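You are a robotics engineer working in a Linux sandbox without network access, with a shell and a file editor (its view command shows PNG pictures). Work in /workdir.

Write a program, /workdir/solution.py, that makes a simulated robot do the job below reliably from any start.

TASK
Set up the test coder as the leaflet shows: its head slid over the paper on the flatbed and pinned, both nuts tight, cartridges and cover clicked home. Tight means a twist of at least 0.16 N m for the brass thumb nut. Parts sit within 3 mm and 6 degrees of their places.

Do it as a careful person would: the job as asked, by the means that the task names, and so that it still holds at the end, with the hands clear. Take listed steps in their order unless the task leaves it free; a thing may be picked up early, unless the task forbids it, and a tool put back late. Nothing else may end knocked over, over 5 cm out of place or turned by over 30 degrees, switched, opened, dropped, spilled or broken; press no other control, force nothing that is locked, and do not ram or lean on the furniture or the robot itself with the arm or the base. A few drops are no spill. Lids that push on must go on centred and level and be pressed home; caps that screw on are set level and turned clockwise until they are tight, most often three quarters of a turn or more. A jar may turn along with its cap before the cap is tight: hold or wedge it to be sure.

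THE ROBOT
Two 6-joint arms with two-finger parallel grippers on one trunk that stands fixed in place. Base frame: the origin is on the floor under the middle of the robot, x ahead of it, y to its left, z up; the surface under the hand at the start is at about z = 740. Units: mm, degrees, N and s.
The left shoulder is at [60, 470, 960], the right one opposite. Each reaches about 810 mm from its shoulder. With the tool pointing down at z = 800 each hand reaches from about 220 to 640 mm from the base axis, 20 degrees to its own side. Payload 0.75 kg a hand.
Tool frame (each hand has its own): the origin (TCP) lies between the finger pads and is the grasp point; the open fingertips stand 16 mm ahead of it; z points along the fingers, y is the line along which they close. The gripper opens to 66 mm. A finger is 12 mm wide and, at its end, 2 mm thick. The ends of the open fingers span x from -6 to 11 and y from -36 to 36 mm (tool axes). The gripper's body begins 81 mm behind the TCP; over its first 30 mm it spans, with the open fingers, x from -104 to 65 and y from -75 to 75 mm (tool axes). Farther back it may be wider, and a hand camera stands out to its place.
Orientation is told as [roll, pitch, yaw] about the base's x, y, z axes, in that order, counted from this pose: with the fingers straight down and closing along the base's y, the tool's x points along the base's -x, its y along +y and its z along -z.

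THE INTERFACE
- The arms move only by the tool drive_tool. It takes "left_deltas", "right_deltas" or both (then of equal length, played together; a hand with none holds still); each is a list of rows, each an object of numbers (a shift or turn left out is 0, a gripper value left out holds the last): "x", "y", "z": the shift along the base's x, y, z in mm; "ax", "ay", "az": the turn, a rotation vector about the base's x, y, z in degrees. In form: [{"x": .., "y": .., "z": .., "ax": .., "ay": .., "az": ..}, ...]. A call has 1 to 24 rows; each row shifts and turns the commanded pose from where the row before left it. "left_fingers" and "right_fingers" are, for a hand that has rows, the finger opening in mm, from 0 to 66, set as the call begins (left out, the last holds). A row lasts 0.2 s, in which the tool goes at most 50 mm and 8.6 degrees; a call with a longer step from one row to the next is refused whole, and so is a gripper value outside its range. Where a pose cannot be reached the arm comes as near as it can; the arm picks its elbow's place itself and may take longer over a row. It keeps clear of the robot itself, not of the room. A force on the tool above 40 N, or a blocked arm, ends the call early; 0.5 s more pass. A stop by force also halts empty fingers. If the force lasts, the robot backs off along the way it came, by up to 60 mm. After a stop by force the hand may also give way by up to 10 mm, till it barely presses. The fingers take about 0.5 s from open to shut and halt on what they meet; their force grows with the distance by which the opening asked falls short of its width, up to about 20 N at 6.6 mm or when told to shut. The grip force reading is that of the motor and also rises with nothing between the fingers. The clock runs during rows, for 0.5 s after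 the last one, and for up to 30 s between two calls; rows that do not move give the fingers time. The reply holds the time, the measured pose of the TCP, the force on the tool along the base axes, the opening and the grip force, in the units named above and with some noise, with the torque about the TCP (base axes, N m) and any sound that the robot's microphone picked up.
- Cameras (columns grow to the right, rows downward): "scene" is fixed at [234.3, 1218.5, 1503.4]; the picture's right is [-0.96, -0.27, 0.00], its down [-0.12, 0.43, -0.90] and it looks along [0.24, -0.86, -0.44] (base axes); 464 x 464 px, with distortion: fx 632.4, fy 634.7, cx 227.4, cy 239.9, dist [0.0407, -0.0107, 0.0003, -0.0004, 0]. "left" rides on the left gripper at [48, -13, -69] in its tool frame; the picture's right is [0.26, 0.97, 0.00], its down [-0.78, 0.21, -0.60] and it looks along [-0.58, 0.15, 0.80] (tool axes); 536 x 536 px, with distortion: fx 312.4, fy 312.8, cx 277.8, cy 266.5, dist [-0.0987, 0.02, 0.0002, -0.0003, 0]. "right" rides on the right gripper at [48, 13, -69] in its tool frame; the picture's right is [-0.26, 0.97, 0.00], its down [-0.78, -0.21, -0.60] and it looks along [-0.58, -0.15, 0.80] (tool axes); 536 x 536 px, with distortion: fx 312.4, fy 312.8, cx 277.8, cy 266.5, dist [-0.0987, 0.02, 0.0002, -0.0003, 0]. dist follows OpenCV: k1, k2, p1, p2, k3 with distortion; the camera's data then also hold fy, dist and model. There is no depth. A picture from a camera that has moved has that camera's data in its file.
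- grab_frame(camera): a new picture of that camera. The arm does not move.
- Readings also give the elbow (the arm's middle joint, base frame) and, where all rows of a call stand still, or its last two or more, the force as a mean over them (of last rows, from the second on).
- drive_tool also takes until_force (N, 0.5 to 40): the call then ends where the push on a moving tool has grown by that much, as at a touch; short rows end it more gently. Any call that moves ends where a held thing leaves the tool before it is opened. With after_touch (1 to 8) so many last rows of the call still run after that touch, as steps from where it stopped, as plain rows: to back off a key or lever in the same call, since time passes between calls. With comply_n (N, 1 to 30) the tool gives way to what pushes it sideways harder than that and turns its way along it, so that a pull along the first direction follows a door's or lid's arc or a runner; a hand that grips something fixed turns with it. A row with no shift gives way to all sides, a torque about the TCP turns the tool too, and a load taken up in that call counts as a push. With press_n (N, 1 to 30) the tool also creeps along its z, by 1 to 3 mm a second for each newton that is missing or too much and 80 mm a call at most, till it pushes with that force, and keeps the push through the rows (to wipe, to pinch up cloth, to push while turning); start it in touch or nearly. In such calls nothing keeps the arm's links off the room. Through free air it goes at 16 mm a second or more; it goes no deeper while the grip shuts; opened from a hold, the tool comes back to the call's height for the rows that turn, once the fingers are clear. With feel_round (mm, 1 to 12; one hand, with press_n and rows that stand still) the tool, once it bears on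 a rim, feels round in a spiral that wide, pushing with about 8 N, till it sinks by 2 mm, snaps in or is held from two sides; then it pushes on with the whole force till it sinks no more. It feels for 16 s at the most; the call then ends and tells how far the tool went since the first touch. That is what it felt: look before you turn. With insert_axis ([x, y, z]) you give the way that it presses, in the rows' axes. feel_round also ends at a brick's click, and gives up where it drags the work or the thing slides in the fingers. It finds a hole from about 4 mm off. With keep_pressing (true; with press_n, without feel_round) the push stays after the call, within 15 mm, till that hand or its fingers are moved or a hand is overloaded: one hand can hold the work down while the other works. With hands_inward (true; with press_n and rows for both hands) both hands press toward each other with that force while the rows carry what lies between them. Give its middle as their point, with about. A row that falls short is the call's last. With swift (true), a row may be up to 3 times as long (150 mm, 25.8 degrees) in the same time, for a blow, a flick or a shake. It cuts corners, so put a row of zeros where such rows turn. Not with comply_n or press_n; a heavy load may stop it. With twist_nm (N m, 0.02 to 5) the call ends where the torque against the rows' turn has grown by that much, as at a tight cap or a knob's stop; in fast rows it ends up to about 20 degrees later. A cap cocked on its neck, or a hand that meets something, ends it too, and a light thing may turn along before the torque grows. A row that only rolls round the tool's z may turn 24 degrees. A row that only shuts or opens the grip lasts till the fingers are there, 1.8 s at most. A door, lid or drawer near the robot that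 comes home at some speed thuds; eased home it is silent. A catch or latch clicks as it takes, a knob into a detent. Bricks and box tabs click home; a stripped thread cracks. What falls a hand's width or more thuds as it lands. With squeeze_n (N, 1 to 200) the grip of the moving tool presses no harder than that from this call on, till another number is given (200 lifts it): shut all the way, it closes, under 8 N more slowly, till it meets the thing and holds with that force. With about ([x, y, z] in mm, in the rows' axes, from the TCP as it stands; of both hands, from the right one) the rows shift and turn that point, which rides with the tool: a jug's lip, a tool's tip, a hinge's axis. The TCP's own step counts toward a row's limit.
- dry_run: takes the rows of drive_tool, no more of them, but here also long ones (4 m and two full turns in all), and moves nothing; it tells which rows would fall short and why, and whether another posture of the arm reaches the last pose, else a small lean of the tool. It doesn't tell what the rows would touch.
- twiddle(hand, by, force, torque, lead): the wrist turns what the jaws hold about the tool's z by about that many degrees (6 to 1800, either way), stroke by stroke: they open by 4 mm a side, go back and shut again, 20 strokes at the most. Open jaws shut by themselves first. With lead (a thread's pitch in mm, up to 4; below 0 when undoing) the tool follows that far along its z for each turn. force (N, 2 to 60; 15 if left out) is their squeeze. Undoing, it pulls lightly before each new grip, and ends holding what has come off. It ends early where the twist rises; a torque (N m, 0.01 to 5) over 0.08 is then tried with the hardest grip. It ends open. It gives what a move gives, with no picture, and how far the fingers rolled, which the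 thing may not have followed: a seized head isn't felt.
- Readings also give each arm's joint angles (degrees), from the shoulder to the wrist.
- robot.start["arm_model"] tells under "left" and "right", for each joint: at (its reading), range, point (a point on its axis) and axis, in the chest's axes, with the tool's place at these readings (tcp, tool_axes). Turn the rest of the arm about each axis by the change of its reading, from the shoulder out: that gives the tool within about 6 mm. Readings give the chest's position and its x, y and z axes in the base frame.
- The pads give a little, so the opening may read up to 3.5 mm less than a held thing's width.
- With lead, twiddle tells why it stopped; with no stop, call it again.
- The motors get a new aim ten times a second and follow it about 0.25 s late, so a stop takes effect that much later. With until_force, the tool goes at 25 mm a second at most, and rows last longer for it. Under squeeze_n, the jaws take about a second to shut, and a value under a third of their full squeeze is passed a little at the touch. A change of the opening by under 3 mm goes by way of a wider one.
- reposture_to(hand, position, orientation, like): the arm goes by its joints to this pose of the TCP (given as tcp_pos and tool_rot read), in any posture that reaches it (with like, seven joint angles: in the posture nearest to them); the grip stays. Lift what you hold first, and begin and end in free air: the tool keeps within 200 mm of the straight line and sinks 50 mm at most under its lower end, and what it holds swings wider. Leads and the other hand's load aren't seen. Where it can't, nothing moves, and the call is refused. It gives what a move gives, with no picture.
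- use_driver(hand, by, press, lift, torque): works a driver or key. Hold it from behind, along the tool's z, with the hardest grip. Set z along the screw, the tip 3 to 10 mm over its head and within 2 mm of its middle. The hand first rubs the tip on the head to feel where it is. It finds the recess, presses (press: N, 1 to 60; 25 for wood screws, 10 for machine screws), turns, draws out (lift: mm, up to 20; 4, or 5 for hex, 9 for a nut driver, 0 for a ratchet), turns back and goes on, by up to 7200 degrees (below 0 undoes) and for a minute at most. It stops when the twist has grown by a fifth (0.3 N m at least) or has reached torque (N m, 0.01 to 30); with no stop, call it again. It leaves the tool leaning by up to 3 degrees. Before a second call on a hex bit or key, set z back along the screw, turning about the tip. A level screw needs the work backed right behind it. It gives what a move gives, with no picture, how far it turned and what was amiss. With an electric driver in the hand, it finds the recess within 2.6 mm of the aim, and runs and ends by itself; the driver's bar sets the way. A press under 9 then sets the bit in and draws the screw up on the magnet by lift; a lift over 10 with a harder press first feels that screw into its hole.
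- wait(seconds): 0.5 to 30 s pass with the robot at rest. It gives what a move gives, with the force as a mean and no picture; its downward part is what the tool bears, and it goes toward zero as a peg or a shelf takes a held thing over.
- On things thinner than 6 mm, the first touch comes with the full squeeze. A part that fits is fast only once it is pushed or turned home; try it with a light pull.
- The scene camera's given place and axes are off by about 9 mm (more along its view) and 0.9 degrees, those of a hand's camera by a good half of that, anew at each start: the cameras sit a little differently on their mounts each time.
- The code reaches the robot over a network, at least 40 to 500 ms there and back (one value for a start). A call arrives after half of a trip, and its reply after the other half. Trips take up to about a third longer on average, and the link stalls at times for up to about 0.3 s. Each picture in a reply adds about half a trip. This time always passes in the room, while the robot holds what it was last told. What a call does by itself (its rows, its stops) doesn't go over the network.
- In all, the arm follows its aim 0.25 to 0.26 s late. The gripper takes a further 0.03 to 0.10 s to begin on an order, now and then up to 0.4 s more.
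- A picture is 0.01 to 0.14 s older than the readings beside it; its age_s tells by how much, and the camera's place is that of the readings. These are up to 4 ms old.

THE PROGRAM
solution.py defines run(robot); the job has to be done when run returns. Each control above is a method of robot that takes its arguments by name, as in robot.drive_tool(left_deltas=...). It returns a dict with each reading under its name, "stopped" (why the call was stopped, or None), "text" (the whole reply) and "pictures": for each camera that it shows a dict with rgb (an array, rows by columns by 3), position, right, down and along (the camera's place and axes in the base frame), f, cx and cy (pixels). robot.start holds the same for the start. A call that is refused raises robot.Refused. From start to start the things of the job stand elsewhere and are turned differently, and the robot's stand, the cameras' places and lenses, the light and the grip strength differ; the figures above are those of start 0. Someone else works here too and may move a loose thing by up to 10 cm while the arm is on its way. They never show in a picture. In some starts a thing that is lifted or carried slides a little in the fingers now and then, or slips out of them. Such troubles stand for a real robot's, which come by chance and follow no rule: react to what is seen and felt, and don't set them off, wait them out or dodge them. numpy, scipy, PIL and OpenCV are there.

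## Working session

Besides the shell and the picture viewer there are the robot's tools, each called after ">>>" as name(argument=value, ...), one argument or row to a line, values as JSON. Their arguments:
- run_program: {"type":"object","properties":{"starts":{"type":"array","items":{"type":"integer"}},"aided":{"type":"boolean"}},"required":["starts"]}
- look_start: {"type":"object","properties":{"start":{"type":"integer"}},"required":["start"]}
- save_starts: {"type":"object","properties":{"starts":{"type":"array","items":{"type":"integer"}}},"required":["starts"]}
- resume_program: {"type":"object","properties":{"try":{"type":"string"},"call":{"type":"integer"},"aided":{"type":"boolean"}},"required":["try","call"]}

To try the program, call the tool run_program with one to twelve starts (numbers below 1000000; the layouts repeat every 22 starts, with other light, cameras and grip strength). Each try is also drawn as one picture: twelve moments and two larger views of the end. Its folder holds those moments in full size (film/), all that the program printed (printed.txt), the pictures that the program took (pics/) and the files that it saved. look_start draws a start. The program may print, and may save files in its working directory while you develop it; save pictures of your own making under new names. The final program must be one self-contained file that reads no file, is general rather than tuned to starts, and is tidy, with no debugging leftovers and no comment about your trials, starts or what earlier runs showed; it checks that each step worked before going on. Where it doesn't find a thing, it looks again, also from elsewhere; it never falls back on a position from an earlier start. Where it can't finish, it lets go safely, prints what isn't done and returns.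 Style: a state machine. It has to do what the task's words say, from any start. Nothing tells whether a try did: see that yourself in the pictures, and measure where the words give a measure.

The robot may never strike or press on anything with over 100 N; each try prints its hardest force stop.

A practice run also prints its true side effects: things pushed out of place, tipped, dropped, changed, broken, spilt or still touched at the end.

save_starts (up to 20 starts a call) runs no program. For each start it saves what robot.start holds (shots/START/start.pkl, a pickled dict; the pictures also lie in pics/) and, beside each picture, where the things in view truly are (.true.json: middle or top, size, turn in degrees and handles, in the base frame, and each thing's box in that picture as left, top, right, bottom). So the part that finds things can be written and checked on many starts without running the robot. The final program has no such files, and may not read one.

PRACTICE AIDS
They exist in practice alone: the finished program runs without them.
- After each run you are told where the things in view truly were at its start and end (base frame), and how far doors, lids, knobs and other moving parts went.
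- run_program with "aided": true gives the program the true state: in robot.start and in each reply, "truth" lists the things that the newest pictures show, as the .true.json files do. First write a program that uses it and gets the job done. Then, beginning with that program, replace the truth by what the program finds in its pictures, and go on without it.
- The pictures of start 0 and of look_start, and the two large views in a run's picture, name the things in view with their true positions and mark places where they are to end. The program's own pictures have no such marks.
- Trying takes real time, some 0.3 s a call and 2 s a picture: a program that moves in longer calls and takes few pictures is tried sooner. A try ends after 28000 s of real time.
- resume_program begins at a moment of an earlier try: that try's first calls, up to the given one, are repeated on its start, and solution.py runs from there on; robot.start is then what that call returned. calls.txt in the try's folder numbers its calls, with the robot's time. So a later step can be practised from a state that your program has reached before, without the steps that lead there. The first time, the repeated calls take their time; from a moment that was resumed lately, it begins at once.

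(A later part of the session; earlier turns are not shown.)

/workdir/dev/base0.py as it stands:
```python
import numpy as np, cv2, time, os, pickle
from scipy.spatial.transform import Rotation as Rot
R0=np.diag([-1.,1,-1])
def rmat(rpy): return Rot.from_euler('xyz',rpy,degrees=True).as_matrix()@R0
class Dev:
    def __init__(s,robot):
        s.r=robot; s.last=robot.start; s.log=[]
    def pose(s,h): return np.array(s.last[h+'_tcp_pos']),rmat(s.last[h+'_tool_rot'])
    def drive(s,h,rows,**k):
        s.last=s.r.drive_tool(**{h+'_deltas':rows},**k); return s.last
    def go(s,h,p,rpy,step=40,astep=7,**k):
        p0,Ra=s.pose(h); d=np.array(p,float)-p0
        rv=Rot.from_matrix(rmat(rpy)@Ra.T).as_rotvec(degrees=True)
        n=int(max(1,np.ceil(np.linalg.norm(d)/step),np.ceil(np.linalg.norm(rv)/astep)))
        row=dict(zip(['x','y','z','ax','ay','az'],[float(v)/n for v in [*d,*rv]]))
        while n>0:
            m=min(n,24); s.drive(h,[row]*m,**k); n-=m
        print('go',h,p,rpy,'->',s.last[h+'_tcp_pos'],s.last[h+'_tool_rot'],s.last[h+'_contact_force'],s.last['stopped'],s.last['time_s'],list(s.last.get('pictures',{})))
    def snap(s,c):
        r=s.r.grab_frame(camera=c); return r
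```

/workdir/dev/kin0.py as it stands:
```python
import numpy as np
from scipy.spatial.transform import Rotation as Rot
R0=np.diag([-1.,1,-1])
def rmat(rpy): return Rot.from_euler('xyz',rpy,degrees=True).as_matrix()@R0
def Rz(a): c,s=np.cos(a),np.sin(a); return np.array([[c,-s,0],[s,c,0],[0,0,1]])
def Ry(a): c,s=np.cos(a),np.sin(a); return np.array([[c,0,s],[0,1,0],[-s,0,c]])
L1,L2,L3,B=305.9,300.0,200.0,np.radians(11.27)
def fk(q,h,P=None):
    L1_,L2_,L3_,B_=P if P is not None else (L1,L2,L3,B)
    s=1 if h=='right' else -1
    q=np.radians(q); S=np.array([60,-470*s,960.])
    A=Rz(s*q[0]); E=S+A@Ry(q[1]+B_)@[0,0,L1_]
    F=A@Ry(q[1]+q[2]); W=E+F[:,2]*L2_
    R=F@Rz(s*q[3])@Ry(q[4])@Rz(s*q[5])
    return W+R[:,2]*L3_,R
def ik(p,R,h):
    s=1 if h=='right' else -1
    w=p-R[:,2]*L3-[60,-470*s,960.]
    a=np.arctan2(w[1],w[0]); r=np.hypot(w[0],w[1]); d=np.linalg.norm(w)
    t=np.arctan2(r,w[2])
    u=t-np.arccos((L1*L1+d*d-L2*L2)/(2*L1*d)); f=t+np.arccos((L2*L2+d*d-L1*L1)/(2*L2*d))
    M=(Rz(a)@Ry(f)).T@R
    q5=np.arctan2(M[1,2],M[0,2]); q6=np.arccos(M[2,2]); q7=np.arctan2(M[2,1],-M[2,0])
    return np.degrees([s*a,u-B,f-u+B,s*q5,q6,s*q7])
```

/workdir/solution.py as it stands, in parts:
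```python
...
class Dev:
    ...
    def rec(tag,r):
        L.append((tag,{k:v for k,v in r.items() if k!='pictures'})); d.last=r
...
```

```bash
cd /workdir; mkdir -p src; cat > src/p1_geometry.py <<'E'
import itertools

import cv2
import numpy as np
from scipy.spatial.transform import Rotation

# ---------------------------------------------------------------------------------------------
# Geometry. Poses are 4 x 4 matrices; lengths are in mm and angles in degrees.
# ---------------------------------------------------------------------------------------------

EX, EY, EZ = np.eye(3)
RAD = np.pi / 180


def unit(v):
    v = np.asarray(v, float)
    return v / np.maximum(np.linalg.norm(v, axis=-1, keepdims=True), 1e-12)


def turn(vector):
    """Rotation matrix of a rotation vector."""
    return cv2.Rodrigues(np.asarray(vector, float) * RAD)[0]


def turn_of(R):
    """Rotation vector of a rotation matrix."""
    return Rotation.from_matrix(R[:3, :3]).as_rotvec(degrees=True)


def pose(p=(0, 0, 0), R=None):
    T = np.eye(4)
    T[:3, 3] = p
    if R is not None:
        T[:3, :3] = R
    return T


def spin(angle, axis=EZ):
    return pose(R=turn(angle * axis))


def inverse(T):
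    return pose(-T[:3, :3].T @ T[:3, 3], T[:3, :3].T)


def apply(T, X):
    return np.asarray(X, float) @ T[:3, :3].T + T[:3, 3]


def shifted(T, d):
    """The pose T moved by d along the outer axes."""
    return pose(T[:3, 3] + d, T[:3, :3])


def from_vector(v):
    return pose(v[:3], turn(v[3:]))


def to_vector(T):
    return np.r_[T[:3, 3], turn_of(T)]


def difference(A, B):
    """Shift and turn, along the outer axes, that take the pose B to the pose A."""
    return np.r_[A[:3, 3] - B[:3, 3], turn_of(A[:3, :3] @ B[:3, :3].T)]


def displaced(T, d):
    return pose(T[:3, 3] + d[:3], turn(d[3:]) @ T[:3, :3])


def angle_between(a, b):
    return np.arccos(np.clip(unit(a) @ unit(b), -1, 1)) / RAD


def turn_onto(a, b):
    """The least rotation that takes the direction a to the direction b."""
    return turn(unit(np.cross(a, b)) * angle_between(a, b))


def rectangle(x0, x1, y0, y1):
    return np.array([(x0, y0), (x1, y0), (x1, y1), (x0, y1)], float)


def circle(x, y, r, sides=32):
    a = np.arange(sides) * 2 * np.pi / sides
    return np.c_[x + r * np.cos(a), y + r * np.sin(a)]


class Shape:
    """Convex solids, with points along the edges that a camera may see of them.

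    An edge point is a row of: place, tangent, the normals of the two faces that meet there, the
    way out of the thing, a colour key (inside less outside; zero for any contrast), the weight as
    an outline and the weight as a crease.
    """

    PLACE, TANGENT, FACE_A, FACE_B, OUT, KEY = (slice(k, k + 3) for k in range(0, 18, 3))
    OUTLINE, CREASE = 18, 19

    def __init__(self, step=3.0):
        self.step = step
        self.edges = np.zeros((0, 20))
        self.solids = []
        self.corners = []

    def line(self, a, b, face_a, face_b, out, key, outline, crease, frame):
        a, b = np.asarray(a, float), np.asarray(b, float)
        count = max(1, int(np.linalg.norm(b - a) / self.step + 0.5))
        places = a + np.outer((np.arange(count) + 0.5) / count, b - a)
        ways = np.array([unit(b - a), face_a, face_b, unit(out)]) @ frame[:3, :3].T
        rest = np.r_[ways.ravel(), key, outline, crease]
        self.edges = np.vstack([self.edges, np.c_[apply(frame, places), np.tile(rest, (count, 1))]])

    def prism(self, outline, z0, z1, key=(0, 0, 0), weight=1.0, crease=0.6, foot=1.0, head=1.0,
              frame=np.eye(4)):
        """A solid over a convex counter-clockwise outline; one of many sides counts as round."""
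        outline = np.asarray(outline, float)
        ahead = np.roll(outline, -1, 0)
        normals = unit(np.c_[(ahead - outline)[:, ::-1] * (1, -1), np.zeros(len(outline))])
        is_round = len(outline) > 12
        for a, b, n, before in zip(outline, ahead, normals, np.roll(normals, 1, 0)):
            for z, cap, share in ((z0, -EZ, foot), (z1, EZ, head)):
                if weight * share:
                    self.line((*a, z), (*b, z), n, cap, n + cap, key, weight * share, crease * share, frame)
            if weight:
                self.line((*a, z0), (*a, z1), n, before, n + before, key, weight,
                          0 if is_round else crease, frame)
        keep = slice(None, None, max(1, len(outline) // 12) if is_round else 1)
        planes = np.c_[normals, -(normals[:, :2] * outline).sum(1)][keep]
        planes = np.vstack([planes, (0, 0, -1, z0), (0, 0, 1, -z1)])
        self.solids.append(planes @ inverse(frame))
        self.corners.append(apply(frame, [(*p, z) for p in outline[keep] for z in (z0, z1)]))
        return self

    def box(self, x0, x1, y0, y1, z0, z1, **style):
        return self.prism(rectangle(x0, x1, y0, y1), z0, z1, **style)

    def cylinder(self, x, y, r, z0, z1, **style):
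        return self.prism(circle(x, y, r, 32 if r > 5 else 16), z0, z1, **style)

    def patch(self, outline, z, key=(0, 0, 0), weight=1.0, sides=None, frame=np.eye(4)):
        """A flat mark on a face whose normal is the frame's z."""
        for k, (a, b) in enumerate(zip(outline, np.roll(outline, -1, 0))):
            if sides is None or k in sides:
                out = (b[1] - a[1], a[0] - b[0], 0)
                self.line((*a, z), (*b, z), EZ, EZ, out, key, weight, weight, frame)
        return self

    def hole(self, x, y, r, z, weight=1.5, frame=np.eye(4)):
        return self.patch(circle(x, y, r, 16 if r < 6 else 28), z, DARK, weight, frame=frame)

    def at(self, T):
        moved = Shape(self.step)
        moved.edges = self.edges.copy()
        moved.edges[:, :15] = (self.edges[:, :15].reshape(-1, 3) @ T[:3, :3].T).reshape(-1, 15)
        moved.edges[:, self.PLACE] += T[:3, 3]
        back = inverse(T)
        moved.solids = [planes @ back for planes in self.solids]
        moved.corners = [apply(T, c) for c in self.corners]
        return moved

    def __add__(self, other):
        both = Shape(self.step)
        both.edges = np.vstack([self.edges, other.edges])
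        both.solids = self.solids + other.solids
        both.corners = self.corners + other.corners
        return both


DARK = (-0.58, -0.58, -0.58)
BRIGHT = (0.58, 0.58, 0.58)


def stacked(solids):
    return np.vstack(solids), np.cumsum([0] + [len(s) for s in solids[:-1]])


def hidden(eye, X, solids, skin=0.4):
    """Which of the points X a solid hides from the eye."""
    if not solids or not len(X):
        return np.zeros(len(X), bool)
    planes, starts = stacked(solids)
    planes = planes.astype(np.float32)
    near = (planes[:, :3] @ eye + planes[:, 3] + skin).astype(np.float32)[:, None]
    far = planes[:, :3] @ X.T.astype(np.float32) + (planes[:, 3:] + skin)
    with np.errstate(divide="ignore", invalid="ignore"):
        t = near / (near - far)
    enter = np.where(near > 0, np.where(far >= 0, 2, t), 0)
    leave = np.where((near <= 0) & (far > 0), t, 1)
    return (np.maximum.reduceat(enter, starts) < np.minimum.reduceat(leave, starts)).any(0)


def clearance(X, solids):
    """How far, at the least, each of the points X lies from the solids (below zero: inside)."""
    if not solids:
        return np.full(len(X), 1e3)
    planes, starts = stacked(solids)
    return np.maximum.reduceat(planes[:, :3] @ X.T + planes[:, 3:], starts).min(0)
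E
cat > src/p2_vision.py <<'E'
from p1_geometry import *  # local
# ---------------------------------------------------------------------------------------------
# Pictures, and fitting shapes to the edges in them.
# ---------------------------------------------------------------------------------------------


class View:
    """One picture of a hand camera. `pose` is the best estimate of where it was taken from."""

    def __init__(self, picture):
        self.rgb = np.ascontiguousarray(picture["rgb"][:, :, :3])
        self.size = np.array(self.rgb.shape[1::-1])
        self.focal = np.array([picture["f"], picture.get("fy", picture["f"])], float)
        self.centre = np.array([picture["cx"], picture["cy"]], float)
        self.dist = np.array(picture.get("dist", np.zeros(5)), float)
        axes = np.array([picture["right"], picture["down"], picture["along"]], float).T
        self.told = pose(picture["position"], Rotation.from_matrix(axes).as_matrix())
        self.pose = self.told
        self.tones = np.log(cv2.GaussianBlur(self.rgb.astype(np.float32), (0, 0), 0.7) + 25)
        self.blind = np.zeros(self.rgb.shape[:2], bool)

    @property
    def eye(self):
        return self.pose[:3, 3]

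    def project(self, X):
        """Pixels of the points X; those far outside the field of view come to lie off the picture."""
        Y = (np.asarray(X, float) - self.eye) @ self.pose[:3, :3]
        depth = np.maximum(Y[..., 2], 1e-3)
        x, y = Y[..., 0] / depth, Y[..., 1] / depth
        r2 = np.minimum(x * x + y * y, 3.0)
        k1, k2, p1, p2, k3 = self.dist
        radial = 1 + r2 * (k1 + r2 * (k2 + r2 * k3))
        u = x * radial + 2 * p1 * x * y + p2 * (r2 + 2 * x * x)
        v = y * radial + p1 * (r2 + 2 * y * y) + 2 * p2 * x * y
        return np.clip(np.stack([u, v], -1) * self.focal + self.centre, -5000, 5000)

    def rays(self, pixels):
        K = np.array([[self.focal[0], 0, self.centre[0]], [0, self.focal[1], self.centre[1]], [0, 0, 1]])
        flat = cv2.undistortPoints(np.asarray(pixels, float).reshape(-1, 1, 2), K, self.dist)[:, 0]
        return unit(np.c_[flat, np.ones(len(flat))]) @ self.pose[:3, :3].T

    def on_level(self, pixels, z):
        """Where the rays through these pixels meet the level z."""
        rays = self.rays(pixels)
        return self.eye + rays * ((z - self.eye[2]) / np.minimum(rays[:, 2], -1e-3))[:, None]

    def shows(self, pixels, border=3):
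        inside = ((pixels > border) & (pixels < self.size - 1 - border)).all(-1)
        cell = np.clip(pixels + 0.5, 0, self.size - 1).astype(int)
        return inside & ~self.blind[cell[..., 1], cell[..., 0]]

    def outline_mask(self, shape):
        """The pixels that the shape covers."""
        mask = np.zeros(self.rgb.shape[:2], np.uint8)
        for corners in shape.corners:
            if (((corners - self.eye) @ self.pose[:3, 2]) > 1).all():
                hull = cv2.convexHull(np.round(self.project(corners) * 8).astype(np.int32))
                cv2.fillConvexPoly(mask, hull, 1, shift=3)
        return mask.astype(bool)

    def sample(self, image, pixels):
        pixels = pixels.astype(np.float32)
        return cv2.remap(image, pixels[..., 0], pixels[..., 1], cv2.INTER_LINEAR,
                         borderMode=cv2.BORDER_REPLICATE)


class Trace:
    """The edge points of a placed shape that a view should show."""

    def __init__(self, view, shape, others=()):
        edges = shape.edges
        to_eye = unit(view.eye - edges[:, Shape.PLACE])
        facing_a = (edges[:, Shape.FACE_A] * to_eye).sum(1)
        facing_b = (edges[:, Shape.FACE_B] * to_eye).sum(1)
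        outline = (facing_a > 0) != (facing_b > 0)
        weight = np.where(outline, edges[:, Shape.OUTLINE], edges[:, Shape.CREASE])
        weight = weight * (outline | (np.minimum(facing_a, facing_b) > 0.1))
        pixels = view.project(edges[:, Shape.PLACE])
        index = np.flatnonzero((weight > 0) & view.shows(pixels))
        index = index[~hidden(view.eye, edges[index, Shape.PLACE], shape.solids + list(others))]
        edges, pixels = edges[index], pixels[index]
        places = edges[:, Shape.PLACE]
        along = view.project(places + 0.1 * edges[:, Shape.TANGENT]) - pixels
        across = unit(along)[:, ::-1] * (1, -1)
        outward = ((view.project(places + 0.1 * edges[:, Shape.OUT]) - pixels) * across).sum(1)
        is_patch = (edges[:, Shape.FACE_A] * edges[:, Shape.FACE_B]).sum(1) > 0.999
        self.view, self.index, self.places, self.pixels = view, index, places, pixels
        self.across = across * np.where(outward < 0, -1, 1)[:, None]
        self.outline = outline[index]
        self.key = edges[:, Shape.KEY] * (self.outline | is_patch)[:, None]
        self.weight = weight[index] * np.minimum(1, np.linalg.norm(along, axis=1) * 10 * shape.step / 3)

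    def contrast(self, reach):
        """Strength of the edge that each point stands for, at whole pixels across it."""
        offsets = np.arange(-reach - 1, reach + 2)
        line = self.pixels[:, None] + offsets[:, None] * self.across[:, None]
        side = self.across[:, None, ::-1] * (1.2, -1.2)
        tones = sum(self.view.sample(self.view.tones, line + k * side) for k in (-1, 0, 1)) / 3
        fall = (tones[:, :-2] - tones[:, 2:]) / 2
        keyed = np.maximum((fall * self.key[:, None]).sum(2), 0)
        strength = np.where(self.key.any(1)[:, None], keyed, np.linalg.norm(fall, axis=2))
        return strength * self.view.shows(line[:, 1:-1], 1)

    def search(self, reach, least=0.02):
        """For each point the offset of the likeliest edge within reach, and the trust in it."""
        strength = self.contrast(reach + 1)
        left, mid, right = strength[:, :-2], strength[:, 1:-1], strength[:, 2:]
        peak = (mid >= left) & (mid > right) & (mid > least)
        offsets = np.arange(-reach, reach + 1)
        merit = peak * np.sqrt(np.minimum(mid, 0.3)) * np.exp(-0.5 * (offsets / (0.7 * reach)) ** 2)
        best = merit.argmax(1)
        rows = np.arange(len(best))
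        a, b, c = left[rows, best], mid[rows, best], right[rows, best]
        fine = np.clip(0.5 * (a - c) / np.minimum(a - 2 * b + c, -1e-9), -0.5, 0.5)
        return offsets[best] + fine, peak[rows, best] * np.minimum(1, b / (3 * least))

    def slopes(self, frame):
        """How each point moves across its edge when the shape shifts or turns in this frame."""
        moves = np.stack([self.view.project(self.places + 0.05 * axis) - self.pixels
                          for axis in frame[:3, :3].T], 1) / 0.05
        by_shift = (moves * self.across[:, None]).sum(2)
        return np.c_[by_shift, np.cross(apply(inverse(frame), self.places), by_shift) * RAD]


class Fit:
    """A fitted pose, its covariance, the share of expected edges found and how many were expected."""

    def __init__(self, T, covariance, share, expected):
        self.pose, self.covariance, self.share, self.expected = T, covariance, share, expected


def fit_shape(views, shape, guess, spread, reaches=(8, 5, 3, 2), frame=None, others=(), prior=None):
    """Moves the shape from the guess until its edges lie on those in the views.

    `spread` tells how far it may shift and turn, along the axes and about the origin of `frame`,
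    from the pose `prior` (the guess, unless given).
    """
    prior = guess if prior is None else prior
    frame = prior if frame is None else frame
    stiffness = np.diag(1 / np.square(np.asarray(spread, float)))
    offset = to_vector(inverse(frame) @ guess @ inverse(prior) @ frame)
    T, normal, share, expected = guess, stiffness, 0.0, 0.0
    for reach in reaches:
        placed = shape.at(T)
        traces = [t for t in (Trace(view, placed, others) for view in views) if len(t.index)]
        if not traces:
            return Fit(T, np.linalg.inv(stiffness), 0.0, 0.0)
        found = [t.search(reach) for t in traces]
        gaps, trust = (np.concatenate(column) for column in zip(*found))
        weight = np.concatenate([t.weight for t in traces])
        J = np.vstack([t.slopes(pose(apply(frame, offset[:3]), frame[:3, :3])) for t in traces])
        step = np.zeros(6)
        for width in np.geomspace(reach, max(0.6, reach / 4), 5):
            w = weight * trust / (1 + ((gaps - J @ step) / width) ** 2) ** 2 / (1.5 + reach / 4) ** 2
            normal = J.T @ (J * w[:, None]) + stiffness
            step = np.linalg.solve(normal, J.T @ (w * gaps) - stiffness @ offset)
        offset = to_vector(displaced(from_vector(offset), step))
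        T = frame @ from_vector(offset) @ inverse(frame) @ prior
        expected = weight.sum()
        share = (weight * trust * np.exp(-0.5 * ((gaps - J @ step) / 1.2) ** 2)).sum() / max(expected, 1e-6)
    return Fit(T, np.linalg.inv(normal), share, expected)


def best_moves(trace, frame, moves, count, reach=40, blur=2.0):
    """Of many small moves of a shape (rows of shift and turn), those that meet the most edges."""
    keep = np.flatnonzero(trace.weight > 0.2)[::max(1, len(trace.index) // 400)]
    strength = np.minimum(trace.contrast(reach)[keep] / 0.08, 1).astype(np.float32)
    strength = cv2.GaussianBlur(strength, (int(4 * blur) | 1, 1), blur)
    strength = np.pad(strength - strength.mean(1, keepdims=True), ((0, 0), (1, 1)))
    cells = np.rint(moves.astype(np.float32) @ trace.slopes(frame)[keep].T.astype(np.float32))
    cells = np.clip(cells + reach + 1, 0, 2 * reach + 2).astype(np.int32)
    merit = strength[np.arange(len(keep)), cells] @ trace.weight[keep]
    chosen = []
    for k in np.argsort(-merit)[:400]:
        if all(np.abs(cells[k] - cells[j]).mean() > 2 * blur for j in chosen):
            chosen.append(k)
            if len(chosen) == count:
                break
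    return moves[chosen], merit[chosen]


def grid(*axes):
    return np.array(list(itertools.product(*axes)), float)
E
cat > dev/pmodel.py <<'E'
# parametrised machine model for offline measuring; machine frame: origin on the table under the paper's middle line
import sys; sys.path.insert(0,'/workdir/src')
from p2_vision import *
P0=dict(zb=22.9,cx0=93.1,cx1=133.1,cy=145.2,cw=31.9,cz=121.7,hx=113.5,hr=4.7,cb=45,ct=8,hx0=11.2,hx1=57.5,hw=38.3,hz=67.7,hzb=29,bw=10.5,bl=20.5,bp=24,rx=33.7,ry=57.4,rz=64,rr=13.5,ri=9.5,rzb=50,nw=19.6,nz=63.9,
 px0=100,px1=128,pl0=217.2,pl1=227.6,pr0=-127,pr1=-116.8,pz=115.3,dx0=-110.4,dx1=93.2,dy0=-121.8,dy1=223.1,lw=43.1,lx0=-110.8,lp=51.9,ll=45.6,pw=49,ppx=-113.4,sx=-54.9,dx=-23.1,sy=61.2,sz=46,dz=34,sr=3,
 rhz=110.5,rlz=80,rlx0=103,rlx1=125,kx0=103.1,kx1=139.4,ky0=-325.2,ky1=-175.3,kz=13.2,kx=121.6,ksy=-210.9,kly=-291,ksr=4.7,klr=9.5,kpx=40.8,kpz=3,bx0=-115,bx1=135,by0=-128,by1=229,bz=22,
 fx=-92,fw=14,fg=5,fy0=52,fy1=60,fz=44,mw=9,mz0=50,mz1=64,mx=0)
LABEL=(-0.3,-0.1,0.95); PAPER=(0.7,0.6,-0.3)
FRONT=np.array([[0,0,-1,0],[-1,0,0,0],[0,1,0,0],[0,0,0,1.]])
class S(Shape):
    counts=None
def machine(p,fixed=None):
    g=type('g',(),p); s=Shape(4.0)
    if fixed is not None:
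        it=iter(fixed.get('n',[])); rec=[]; have='n' in fixed
        def line(a,b,fa,fb,out,key,outline,crease,frame):
            n=next(it) if have else max(1,int(np.linalg.norm(np.subtract(b,a))/4+.5)); rec.append(n)
            s.step=np.linalg.norm(np.subtract(b,a))/n; Shape.line(s,a,b,fa,fb,out,key,outline,crease,frame); s.step=4.0
        s.line=line
    s.box(g.bx0,g.bx1,g.by0,g.by1,0,g.bz,weight=0.2,crease=0,foot=1)
    s.patch(rectangle(g.dx0,g.dx1,g.pw,g.dy1),g.zb,weight=0.6,sides=(0,1,2)[0:3])
    s.patch(rectangle(g.dx0,g.dx1,g.dy0,-g.pw),g.zb,weight=0.6,sides=(0,1,3))
    s.patch(rectangle(g.ppx,130,-g.pw,g.pw),g.zb,PAPER,1,sides=(0,2))
    for i in range(5): s.patch(rectangle(g.lx0+i*g.lp,g.lx0+i*g.lp+g.ll,-g.lw,g.lw),g.zb,LABEL,1.2,sides=(0,1,2,3) if i<4 else (3,))
    for k in(1,-1):
        s.cylinder(g.sx,k*g.sy,g.sr,g.zb,g.sz,weight=.5,crease=0,foot=0,head=0); s.cylinder(g.dx,k*g.sy,g.sr,g.zb,g.dz,weight=.5,crease=0,foot=0,head=0)
    s.box(g.px0,g.px1,g.pl0,g.pl1,g.bz,g.pz,weight=.6,crease=.2,foot=0); s.box(g.px0,g.px1,g.pr0,g.pr1,g.bz,g.pz,weight=.6,crease=.2,foot=0)
    s.box(g.rlx0,g.rlx1,g.pr1-3,g.pl0+3,g.rlz,g.rhz); s.hole(g.hx,0,g.hr,g.rhz)
    s.box(g.kx0,g.kx1,g.ky0,g.ky1,g.kpz,g.kz,foot=0); s.hole(g.kx,g.ksy,g.ksr,g.kz); s.hole(g.kx,g.kly,g.klr,g.kz)
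    s.patch(rectangle(g.kpx,g.kx0,g.ky0,g.ky1),g.kpz,DARK,.5,sides=(0,2,3))
    y=g.cy
    s.box(g.cx0,g.cx1,y-g.cw,y+g.cw,g.cz-g.ct,g.cz,foot=0); s.hole(g.hx,y,g.hr,g.cz); s.box(g.cx0,g.cx0+8,y-g.cw,y+g.cw,g.cb,g.cz-g.ct,head=0,weight=.6,crease=.3)
    s.box(g.hx1-2,g.cx0+2,y-g.nw,y+g.nw,g.nz-16,g.nz,weight=.5,crease=.3,foot=0)
    s.box(g.hx0,g.hx1,y-g.hw,y+g.hw,g.hzb,g.hz,foot=.4)
    xm=(g.hx0+g.hx1)/2
    for k in(-1,0,1):
        s.patch(rectangle(xm-g.bl,xm+g.bl,y+k*g.bp-g.bw,y+k*g.bp+g.bw),g.hz,DARK,1)
    s.cylinder(g.rx,y+g.ry,g.rr,g.rzb,g.rz,weight=.6,crease=.4,foot=.3); s.hole(g.rx,y+g.ry,g.ri,g.rz,.8)
    if fixed is not None: fixed['n']=rec
    return s
def draw(view,shape,others=(),s=1.85,gamma=.75,search=None,img=None,col=(0,255,0)):
    im=img if img is not None else cv2.resize((255*(view.rgb[:,:,::-1]/255.)**gamma).astype(np.uint8),None,fx=s,fy=s,interpolation=cv2.INTER_CUBIC)
    t=Trace(view,shape,others)
    if len(t.index)==0: return im
    g,tr=t.search(2)
    for p,a,b in zip(t.pixels,g,tr):
        q=np.round(((p+.5)*s-.5)*16).astype(int); cv2.circle(im,tuple(q),14,col if b>0 and abs(a)<1.2 else (0,0,255),-1,cv2.LINE_AA,4)
    return im
def loadview(f):
    import json
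    p=json.load(open(f.replace('.png','.json'))); p['rgb']=cv2.imread(f)[:,:,::-1]; return View(p)
E
cat > tools/t1.py <<'E'
import sys,glob,time; sys.path.insert(0,'/workdir/dev')
from pmodel import *
np.set_printoptions(precision=2,suppress=True,linewidth=200)
M=machine(P0); T0=pose((400,0,740)); ims=[]
for f in sorted(glob.glob('runs/006_start20/pics/*_[lr]*.png')):
    v=loadview(f); t=time.time()
    dark=cv2.morphologyEx((cv2.blur(v.rgb.max(2),(5,5))<45).astype(np.uint8),cv2.MORPH_OPEN,np.ones((9,9)))
    fr=pose(v.eye); tr=Trace(v,M.at(T0))
    if len(tr.index)<100: continue
    a=np.arange(-4,4.1,.5)
    mv,me=best_moves(tr,fr,grid([0],[0],[0],a,a,a),3)
    fs=[fit_shape([v],M,fr@from_vector(m)@inverse(fr)@T0,[8,8,8,3,3,3],frame=fr,prior=T0) for m in mv]
    F=max(fs,key=lambda F:F.share); true=T0@inverse(F.pose)@v.pose
    print(f[-13:],[round(F.share,2) for F in fs],round(F.expected),difference(true,v.pose),np.sqrt(np.diag(F.covariance)),round(time.time()-t,2))
    if f[-12:-9] in('006','013','018') or f[-13:-10] in('032',): ims.append(draw(v,M.at(F.pose))[::-1,::-1])
cv2.imwrite('view/a.png',np.vstack([np.hstack(ims[:2]),np.hstack(ims[2:4])]))
E
python3 tools/t1.py
```

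```text
/000_left.png [np.float64(0.66), np.float64(0.66), np.float64(0.66)] 942 [ 4.8  -1.69 -1.06  0.53 -0.03 -1.97] [1.54 0.92 0.76 0.16 0.29 0.11] 0.48
000_right.png [np.float64(0.63), np.float64(0.63), np.float64(0.63)] 968 [-4.51  0.52  8.72  0.89  0.66 -1.08] [2.13 1.33 1.18 0.23 0.37 0.13] 0.45
/003_left.png [np.float64(0.64), np.float64(0.64), np.float64(0.64)] 753 [ 4.64 -1.76 -0.35  0.55  0.08 -2.15] [0.74 0.73 0.52 0.18 0.23 0.12] 0.39
/006_left.png [np.float64(0.69), np.float64(0.68), np.float64(0.43)] 636 [ 4.29 -1.01 -0.95  0.34  0.01 -2.19] [0.79 0.47 0.37 0.13 0.25 0.09] 0.32
/008_left.png [np.float64(0.52), np.float64(0.41), np.float64(0.39)] 580 [ 3.11 -1.27 -0.7   0.92 -0.76 -2.38] [0.34 0.56 0.38 0.13 0.15 0.17] 0.35
/010_left.png [np.float64(0.64), np.float64(0.64), np.float64(0.64)] 796 [ 1.4  -4.17 -1.09  0.42 -0.32 -1.27] [0.83 0.5  0.39 0.13 0.22 0.08] 0.24
/013_left.png [np.float64(0.6), np.float64(0.6), np.float64(0.59)] 1021 [-0.67 -3.51 -0.16  0.98 -0.03 -2.22] [0.47 0.22 0.34 0.06 0.15 0.08] 0.51
/015_left.png [np.float64(0.53), np.float64(0.52), np.float64(0.53)] 701 [-2.26 -2.62  1.11  1.1  -0.01 -2.1 ] [0.57 0.38 0.39 0.06 0.21 0.1 ] 0.36
/018_left.png [np.float64(0.69), np.float64(0.69), np.float64(0.51)] 1021 [ 1.43 -3.65 -1.74  1.11 -0.23 -2.14] [0.34 0.29 0.43 0.07 0.13 0.07] 0.32
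/020_left.png [np.float64(0.77), np.float64(0.67), np.float64(0.55)] 828 [ 2.08 -2.77 -1.7   1.06 -0.18 -2.23] [0.22 0.23 0.36 0.07 0.09 0.07] 0.48
/023_left.png [np.float64(0.27), np.float64(0.21), np.float64(0.29)] 107 [-2.66  0.93 -2.45 -1.14  0.68 -2.18] [3.   2.65 3.39 0.8  0.82 0.54] 0.16
/030_left.png [np.float64(0.16), np.float64(0.18), np.float64(0.19)] 158 [ 1.75 -1.47 -0.6  -1.06 -1.21 -0.98] [6.17 6.12 5.4  1.15 0.92 0.69] 0.16
032_right.png [np.float64(0.37), np.float64(0.4), np.float64(0.28)] 955 [-3.81 -9.65  2.6   3.83  0.12 -1.42] [0.47 0.67 0.63 0.21 0.17 0.11] 0.39
035_right.png [np.float64(0.57), np.float64(0.59), np.float64(0.47)] 826 [-3.3  -2.36  7.25  1.14  0.52 -1.69] [0.19 0.31 0.4  0.09 0.1  0.08] 0.35
037_right.png [np.float64(0.68), np.float64(0.68), np.float64(0.54)] 727 [-0.78 -4.38  6.86  1.28  0.96 -1.83] [0.36 0.28 0.55 0.13 0.11 0.09] 0.32
040_right.png [np.float64(0.76), np.float64(0.76), np.float64(0.76)] 200 [ 3.49 -1.43  8.56  1.14  1.67 -2.18] [1.2  2.98 1.69 0.6  0.52 0.51] 0.17
042_right.png [np.float64(0.71), np.float64(0.57), np.float64(0.27)] 189 [ 0.6  -1.18  6.08  0.76  1.15 -2.7 ] [0.69 3.15 1.92 0.47 0.46 0.71] 0.17
045_right.png [np.float64(0.66), np.float64(0.71), np.float64(0.6)] 230 [ 4.66 -0.41 11.64  1.14  2.21 -2.21] [1.37 3.93 1.69 0.71 0.49 0.6 ] 0.14
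048_right.png [np.float64(0.57), np.float64(0.56), np.float64(0.36)] 839 [ 3.65 -6.25  3.72  2.05  0.98 -1.35] [0.79 0.44 0.94 0.12 0.25 0.08] 0.48
050_right.png [np.float64(0.54), np.float64(0.53), np.float64(0.54)] 181 [ 4.02 -0.95  1.6   1.19 -0.01 -2.04] [1.81 4.5  4.85 0.85 0.85 0.7 ] 0.18
053_right.png [np.float64(0.48), np.float64(0.48), np.float64(0.48)] 569 [-1.08 -4.81 12.01  1.4   1.54 -1.86] [1.2  1.34 1.56 0.12 0.37 0.27] 0.33
055_right.png [np.float64(0.55), np.float64(0.44), np.float64(0.41)] 418 [ 1.62 -0.03 11.13  0.9   1.54 -1.85] [1.56 0.77 1.78 0.21 0.48 0.15] 0.28
058_right.png [np.float64(0.48), np.float64(0.45), np.float64(0.53)] 171 [ 4.33 -5.15  6.84  1.04  3.24 -1.72] [1.85 1.29 0.91 0.4  0.79 0.25] 0.15
```

View /workdir/view/a.png

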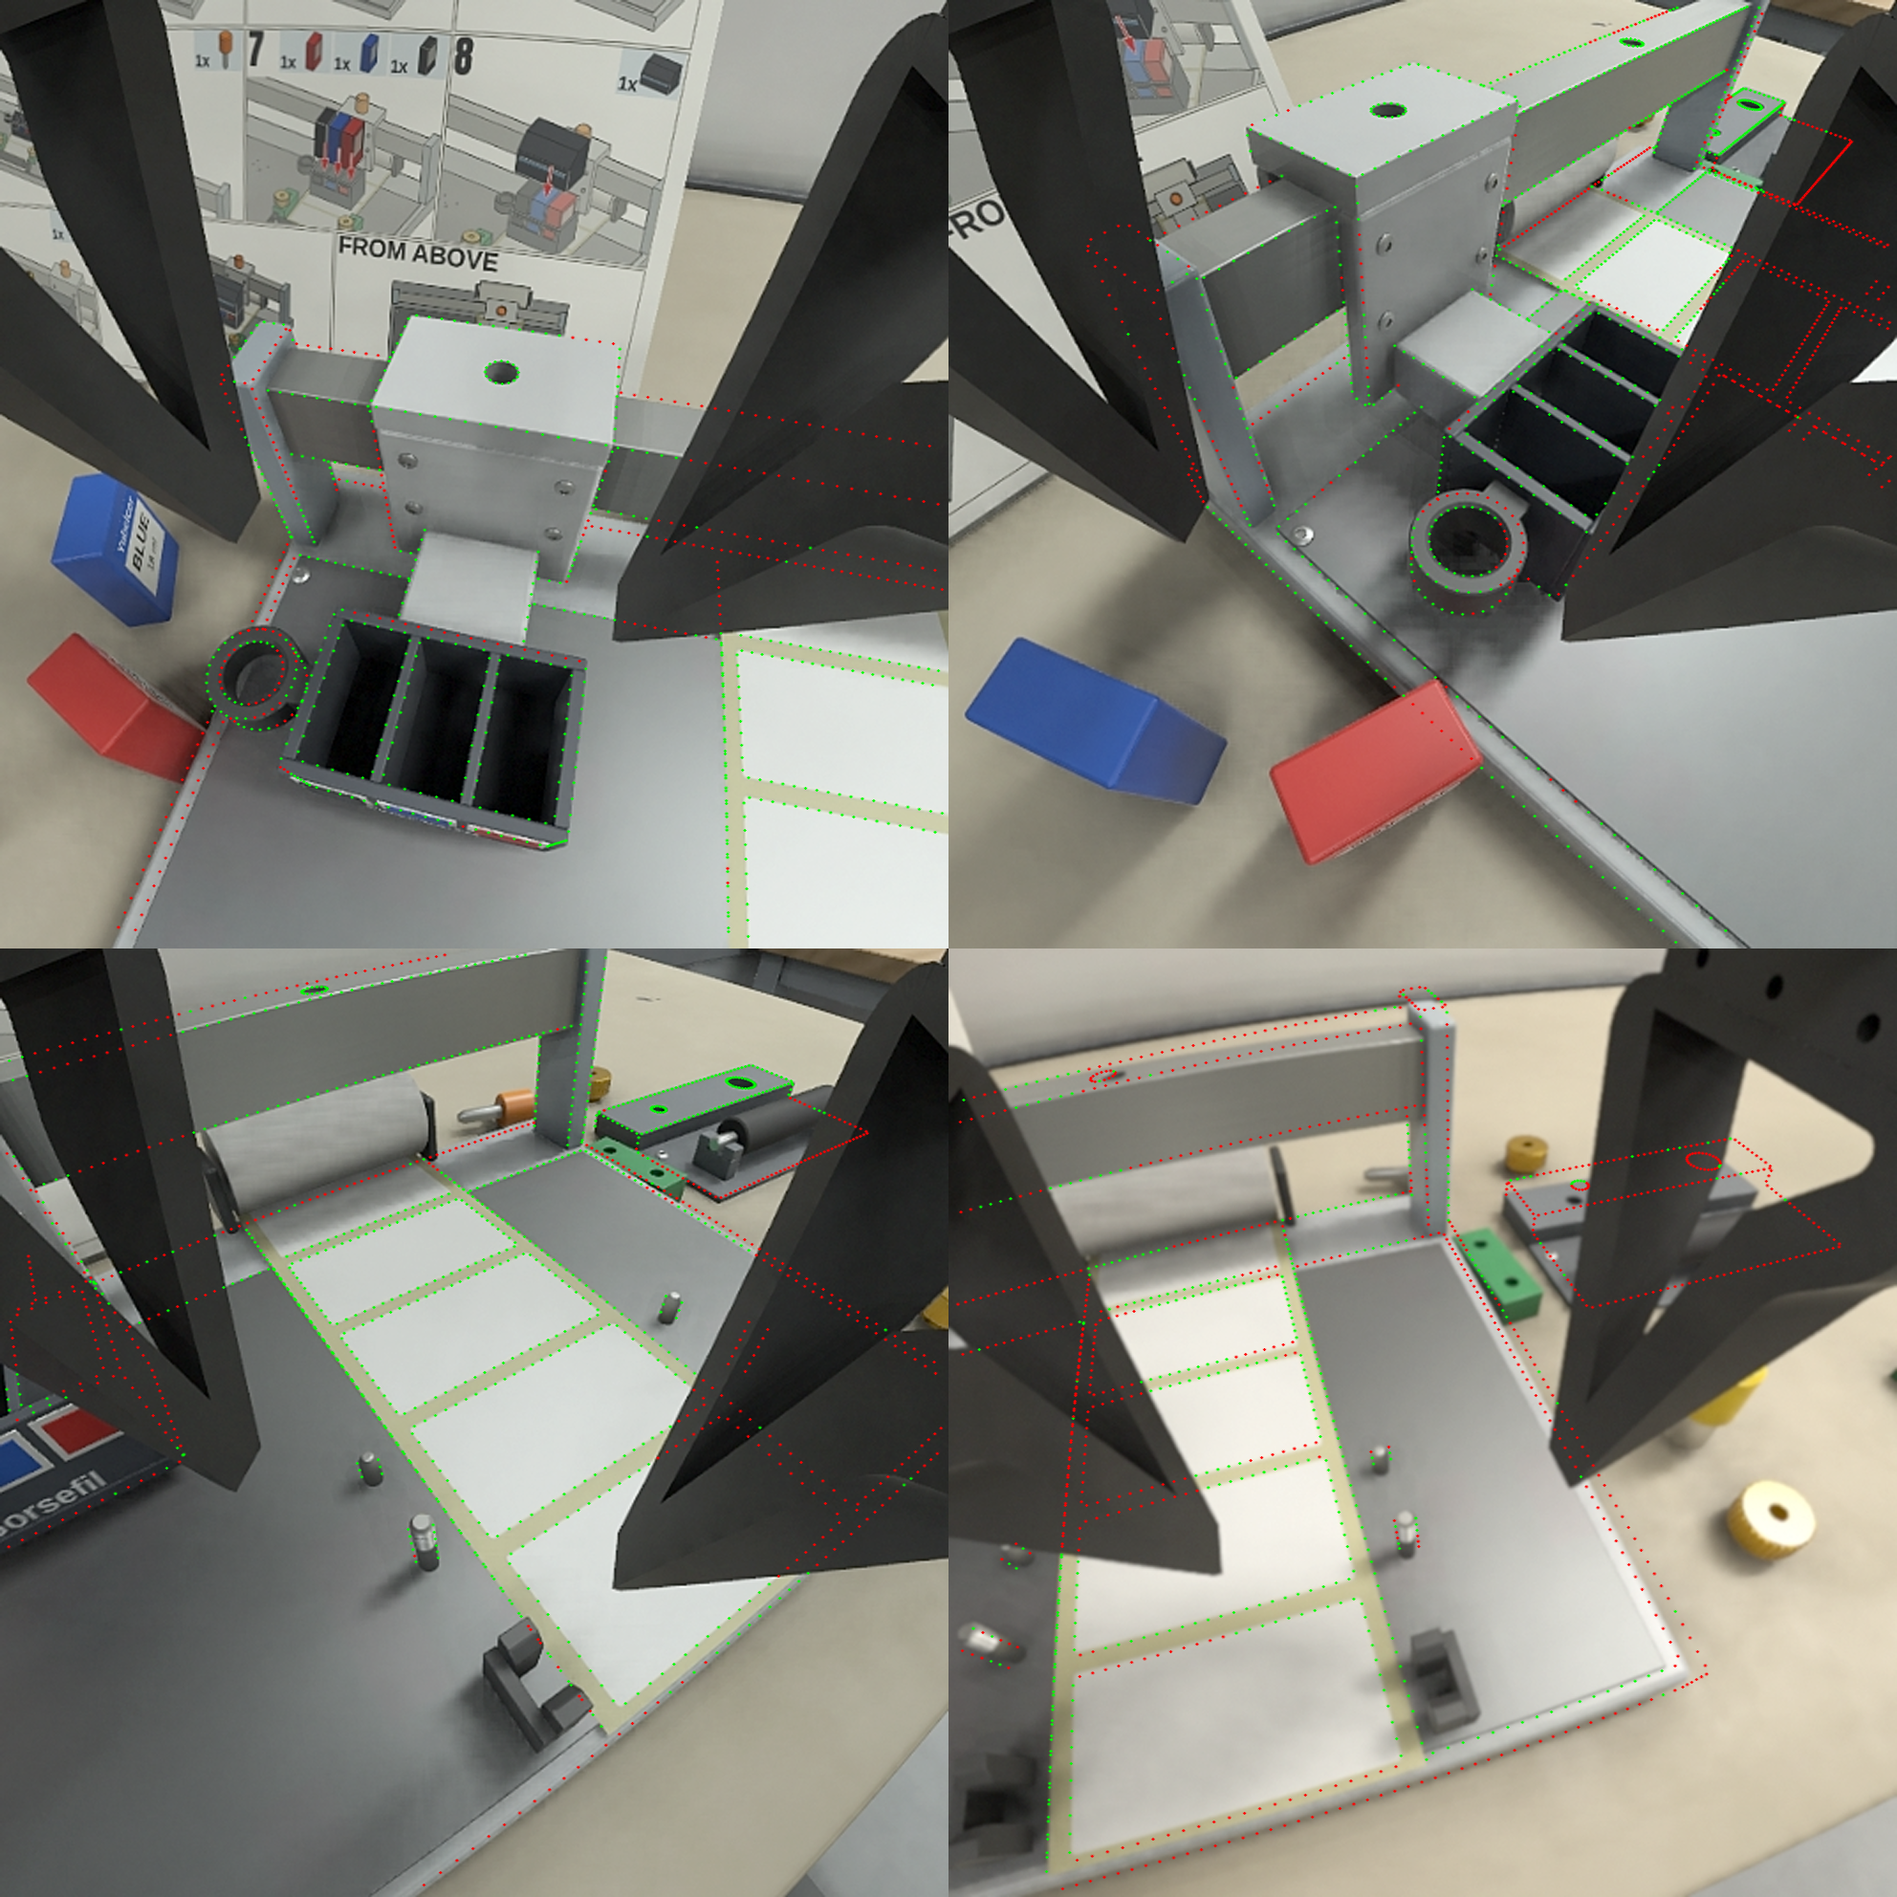

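```bash
cd /workdir; df -h . | tail -1; cat > dev/recorder.py <<'E'
# ---- development wrapper (not part of the final program) ----
import pickle, time, traceback
class Recorder:
    def __init__(s,robot):
        s._r=robot; s.start=robot.start; s.Refused=robot.Refused; s.log=[('start',{},s._strip(robot.start),0)]; s.notes=[]; s.t0=time.time()
    def _strip(s,r):
        r=dict(r); r['pictures']={c:{k:v for k,v in p.items() if k!='rgb'} for c,p in r.get('pictures',{}).items()}; return r
    def __getattr__(s,name):
        def call(**k):
            r=getattr(s._r,name)(**k); s.log.append((name,k,s._strip(r),time.time()-s.t0)); return r
        return call
    def save(s): pickle.dump((s.log,s.notes),open('log.pkl','wb'))
E
cat dev/base0.py dev/kin0.py dev/recorder.py > solution.py; cat >> solution.py <<'E'
def run(robot):
    rb=Recorder(robot)
    try: main(rb)
    finally: rb.save()
def main(rb):
    H=[t for t in rb.start['truth'] if t['name']=='coder head'][0]['centre']
    M=np.array([H[0]-74,H[1]-147,740.]); rb.notes.append(('M',M))
    rng=np.random.default_rng(int(H[0]+H[1]+1000))
    aim={h:(np.array(rb.start[h+'_tcp_pos']),rmat(rb.start[h+'_tool_rot'])) for h in('left','right')}
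    def goq(h,q,**k):
        q0=ik(*aim[h],h); n=1
        while True:
            Ps=[fk(q0+(q-q0)*i/n,h) for i in range(1,n+1)]; prev=aim[h]; rows=[]
            for p,R in Ps:
                rows.append(np.r_[p-prev[0],Rot.from_matrix(R@prev[1].T).as_rotvec(degrees=True)]); prev=(p,R)
            rows=np.array(rows)
            if np.linalg.norm(rows[:,:3],axis=1).max()<45 and np.linalg.norm(rows[:,3:],axis=1).max()<8: break
            n+=1
        rows=[dict(zip(['x','y','z','ax','ay','az'],map(float,r))) for r in rows]+[{}]
        for i in range(0,len(rows),24): r=rb.drive_tool(**{h+'_deltas':rows[i:i+24]},**k)
        aim[h]=Ps[-1]; rb.notes.append((len(rb.log),h,q,q0))
    park={'left':np.array([0,-15,100,0,95,0.]),'right':np.array([0,-15,100,0,95,0.])}
    for h in('left','right'):
        for w in (44,22,0):
            rb.drive_tool(**{h+'_deltas':[{}]*3,h+'_fingers':w}); rb.grab_frame(camera=h)
        goq(h,park[h],**{h+'_fingers':66})
    for h in('left','right'):
        k=0; qp=park[h]
        while k<14:
            p=M+[rng.uniform(-140,40),rng.uniform(-170,230),rng.uniform(130,200)]
            t=rng.uniform(0,35); a=rng.uniform(0,2*np.pi)
            R=Rot.from_rotvec([t*np.cos(a),t*np.sin(a),0],degrees=True).as_matrix()@rmat([0,0,rng.uniform(-150,150)])
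            with np.errstate(all='ignore'): q=ik(p,R,h)
            if not np.isfinite(q).all() or q[2]<32 or not 20<q[4]<118 or abs(q[5])>160 or abs(q[3])>80: continue
            c=p+R@[48,0,-69]; d=R@[-.45,0,.89]; g=c+d*(760-c[2])/d[2]-M
            if d[2]>-.55 or not(-70<g[0]<90 and -90<g[1]<130): continue
            if min(fk(qp+(q-qp)*s,h)[0][2] for s in np.linspace(0,1,12))<868 or max(fk(qp+(q-qp)*s,h)[0][0] for s in np.linspace(0,1,12))>M[0]+60: continue
            goq(h,q); rb.grab_frame(camera=h); k+=1; qp=q
            if k%4==0:
                for s in (1,-1):
                    goq(h,q+s*np.array([2,3,2,3,3,3])); goq(h,q); rb.grab_frame(camera=h)
        goq(h,np.r_[qp[0],park[h][1:]]); goq(h,park[h])
E
```

```text
/dev/vda        252G  1.5G   80G   2% /
```

>>> run_program(
  starts=[2,7,9,10],
  aided=true,
)

```text
start 2: the program ran to its end; ended at 149 s after 113 calls; force stops 0; side effects: none; picture: runs/008_start2/film.png
truly, at the start (base frame, mm): paper guide middle [663.0, -130.0, 748.0], turned -7.0 degrees; paper guide middle [328.0, -293.0, 748.0], turned -160.0 degrees; hold-down roller middle [462.0, -250.0, 760.0], turned -90.0 degrees; lock pin middle [386.0, -333.0, 750.0], turned -156.0 degrees; photo eye middle [685.0, -287.0, 764.0], turned 55.0 degrees; brass thumb nut middle [339.0, -416.0, 748.0], turned 151.0 degrees; brass thumb nut middle [374.0, -223.0, 748.0], turned -162.0 degrees; print cartridge middle [289.0, 411.0, 770.0], turned -166.0 degrees; print cartridge middle [295.0, 352.0, 770.0], turned -61.0 degrees; print cartridge middle [621.0, -31.0, 770.0], turned 38.0 degrees; head cover middle [471.0, 315.0, 765.0], turned -141.0 degrees; coder head middle [474.0, 147.0, 807.0],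 slid to 0.0 (shut 0.0, open 215.0)
truly, at the end (base frame, mm): paper guide middle [663.0, -130.0, 748.0], turned -7.0 degrees; paper guide middle [328.0, -293.0, 748.0], turned -160.0 degrees; hold-down roller middle [462.0, -250.0, 760.0], turned -90.0 degrees; lock pin middle [386.0, -333.0, 750.0], turned -156.0 degrees; photo eye middle [685.0, -287.0, 764.0], turned 55.0 degrees; brass thumb nut middle [339.0, -416.0, 748.0], turned 151.0 degrees; brass thumb nut middle [374.0, -223.0, 748.0], turned -162.0 degrees; print cartridge middle [289.0, 411.0, 770.0], turned -166.0 degrees; print cartridge middle [295.0, 352.0, 770.0], turned -61.0 degrees; print cartridge middle [621.0, -31.0, 770.0], turned 38.0 degrees; head cover middle [471.0, 315.0, 765.0], turned -141.0 degrees
truly, parts that move: coder head slides from 0 (shut) to 215 (open) mm: 0 at the start, 0 to 0 on the way, 0 at the end

start 7: the program ran to its end; ended at 152 s after 111 calls; force stops 0; side effects: none; picture: runs/008_start7/film.png
truly, at the start (base frame, mm): paper guide middle [351.0, -349.0, 748.0], turned -162.0 degrees; paper guide middle [626.0, -230.0, 748.0], turned -37.0 degrees; hold-down roller middle [462.0, -300.0, 760.0], turned -90.0 degrees; lock pin middle [598.0, 33.0, 750.0], turned -124.0 degrees; photo eye middle [331.0, -447.0, 764.0], turned 20.0 degrees; brass thumb nut middle [359.0, -226.0, 748.0], turned -127.0 degrees; brass thumb nut middle [309.0, -258.0, 748.0], turned -177.0 degrees; print cartridge middle [504.0, 229.0, 770.0], turned 174.0 degrees; print cartridge middle [437.0, 243.0, 770.0], turned 76.0 degrees; print cartridge middle [385.0, 346.0, 770.0], turned -110.0 degrees; head cover middle [539.0, 311.0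, 765.0], turned 1.0 degrees; coder head middle [474.0, 97.0, 807.0], slid to 0.0 (shut 0.0, open 215.0)
truly, at the end (base frame, mm): paper guide middle [351.0, -349.0, 748.0], turned -162.0 degrees; paper guide middle [626.0, -230.0, 748.0], turned -37.0 degrees; hold-down roller middle [462.0, -300.0, 760.0], turned -90.0 degrees; photo eye middle [331.0, -447.0, 764.0], turned 20.0 degrees; brass thumb nut middle [359.0, -226.0, 748.0], turned -127.0 degrees; brass thumb nut middle [309.0, -258.0, 748.0], turned -177.0 degrees; print cartridge middle [504.0, 229.0, 770.0], turned 174.0 degrees; print cartridge middle [385.0, 346.0, 770.0], turned -110.0 degrees; head cover middle [539.0, 311.0, 765.0], turned 1.0 degrees
truly, parts that move: coder head slides from 0 (shut) to 215 (open) mm: 0 at the start, 0 to 0 on the way, 0 at the end

start 9: the program ran to its end; ended at 184 s after 116 calls; force stops 0; side effects: none; picture: runs/008_start9/film.png
truly, at the start (base frame, mm): paper guide middle [284.0, -84.0, 748.0], turned 117.0 degrees; paper guide middle [322.0, -210.0, 748.0], turned 93.0 degrees; hold-down roller middle [462.0, -150.0, 760.0], turned -90.0 degrees; lock pin middle [316.0, -303.0, 750.0], turned -124.0 degrees; photo eye middle [568.0, -223.0, 764.0], turned -94.0 degrees; brass thumb nut middle [394.0, -68.0, 748.0], turned 96.0 degrees; brass thumb nut middle [321.0, -164.0, 748.0], turned 76.0 degrees; print cartridge middle [339.0, 384.0, 770.0], turned 150.0 degrees; print cartridge middle [597.0, 297.0, 770.0], turned 96.0 degrees; print cartridge middle [314.0, 609.0, 770.0], turned -37.0 degrees; head cover middle [563.0, 396.0, 765.0], turned 87.0 degrees; coder head middle [474.0, 247.0, 807.0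], slid to 0.0 (shut 0.0, open 215.0)
truly, at the end (base frame, mm): paper guide middle [284.0, -84.0, 748.0], turned 117.0 degrees; paper guide middle [322.0, -210.0, 748.0], turned 93.0 degrees; hold-down roller middle [462.0, -150.0, 760.0], turned -90.0 degrees; lock pin middle [316.0, -303.0, 750.0], turned -124.0 degrees; photo eye middle [568.0, -223.0, 764.0], turned -94.0 degrees; brass thumb nut middle [321.0, -164.0, 748.0], turned 76.0 degrees; print cartridge middle [339.0, 384.0, 770.0], turned 150.0 degrees; print cartridge middle [597.0, 297.0, 770.0], turned 96.0 degrees; print cartridge middle [314.0, 609.0, 770.0], turned -37.0 degrees; head cover middle [563.0, 396.0, 765.0], turned 87.0 degrees; coder head middle [474.0, 247.0, 807.0], slid to 0.0 (shut 0.0, open 215.0)
truly, parts that move: coder head slides from 0 (shut) to 215 (open) mm: 0 at the start, 0 to 0 on the way, 0 at the end

start 10: the program ran to its end; ended at 194 s after 113 calls; force stops 0; side effects: none; picture: runs/008_start10/film.png
truly, at the start (base frame, mm): paper guide middle [395.0, -260.0, 748.0], turned 88.0 degrees; paper guide middle [427.0, -346.0, 748.0], turned 14.0 degrees; hold-down roller middle [512.0, -300.0, 760.0], turned -90.0 degrees; lock pin middle [389.0, -205.0, 750.0], turned 31.0 degrees; photo eye middle [321.0, -180.0, 764.0], turned -104.0 degrees; brass thumb nut middle [678.0, -201.0, 748.0], turned -180.0 degrees; brass thumb nut middle [307.0, -228.0, 748.0], turned 142.0 degrees; print cartridge middle [692.0, 175.0, 770.0], turned 150.0 degrees; print cartridge middle [299.0, 97.0, 770.0], turned 4.0 degrees; print cartridge middle [437.0, 243.0, 770.0], turned -3.0 degrees; head cover middle [617.0, 363.0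, 765.0], turned 32.0 degrees; coder head middle [524.0, 97.0, 807.0], slid to 0.0 (shut 0.0, open 215.0)
truly, at the end (base frame, mm): paper guide middle [395.0, -260.0, 748.0], turned 88.0 degrees; paper guide middle [427.0, -346.0, 748.0], turned 14.0 degrees; hold-down roller middle [512.0, -300.0, 760.0], turned -90.0 degrees; lock pin middle [389.0, -205.0, 750.0], turned 31.0 degrees; photo eye middle [321.0, -180.0, 764.0], turned -104.0 degrees; brass thumb nut middle [307.0, -228.0, 748.0], turned 142.0 degrees; print cartridge middle [692.0, 175.0, 770.0], turned 150.0 degrees; print cartridge middle [299.0, 97.0, 770.0], turned 4.0 degrees; head cover middle [617.0, 363.0, 765.0], turned 32.0 degrees
truly, parts that move: coder head slides from 0 (shut) to 215 (open) mm: 0 at the start, 0 to 0 on the way, 0 at the end
```

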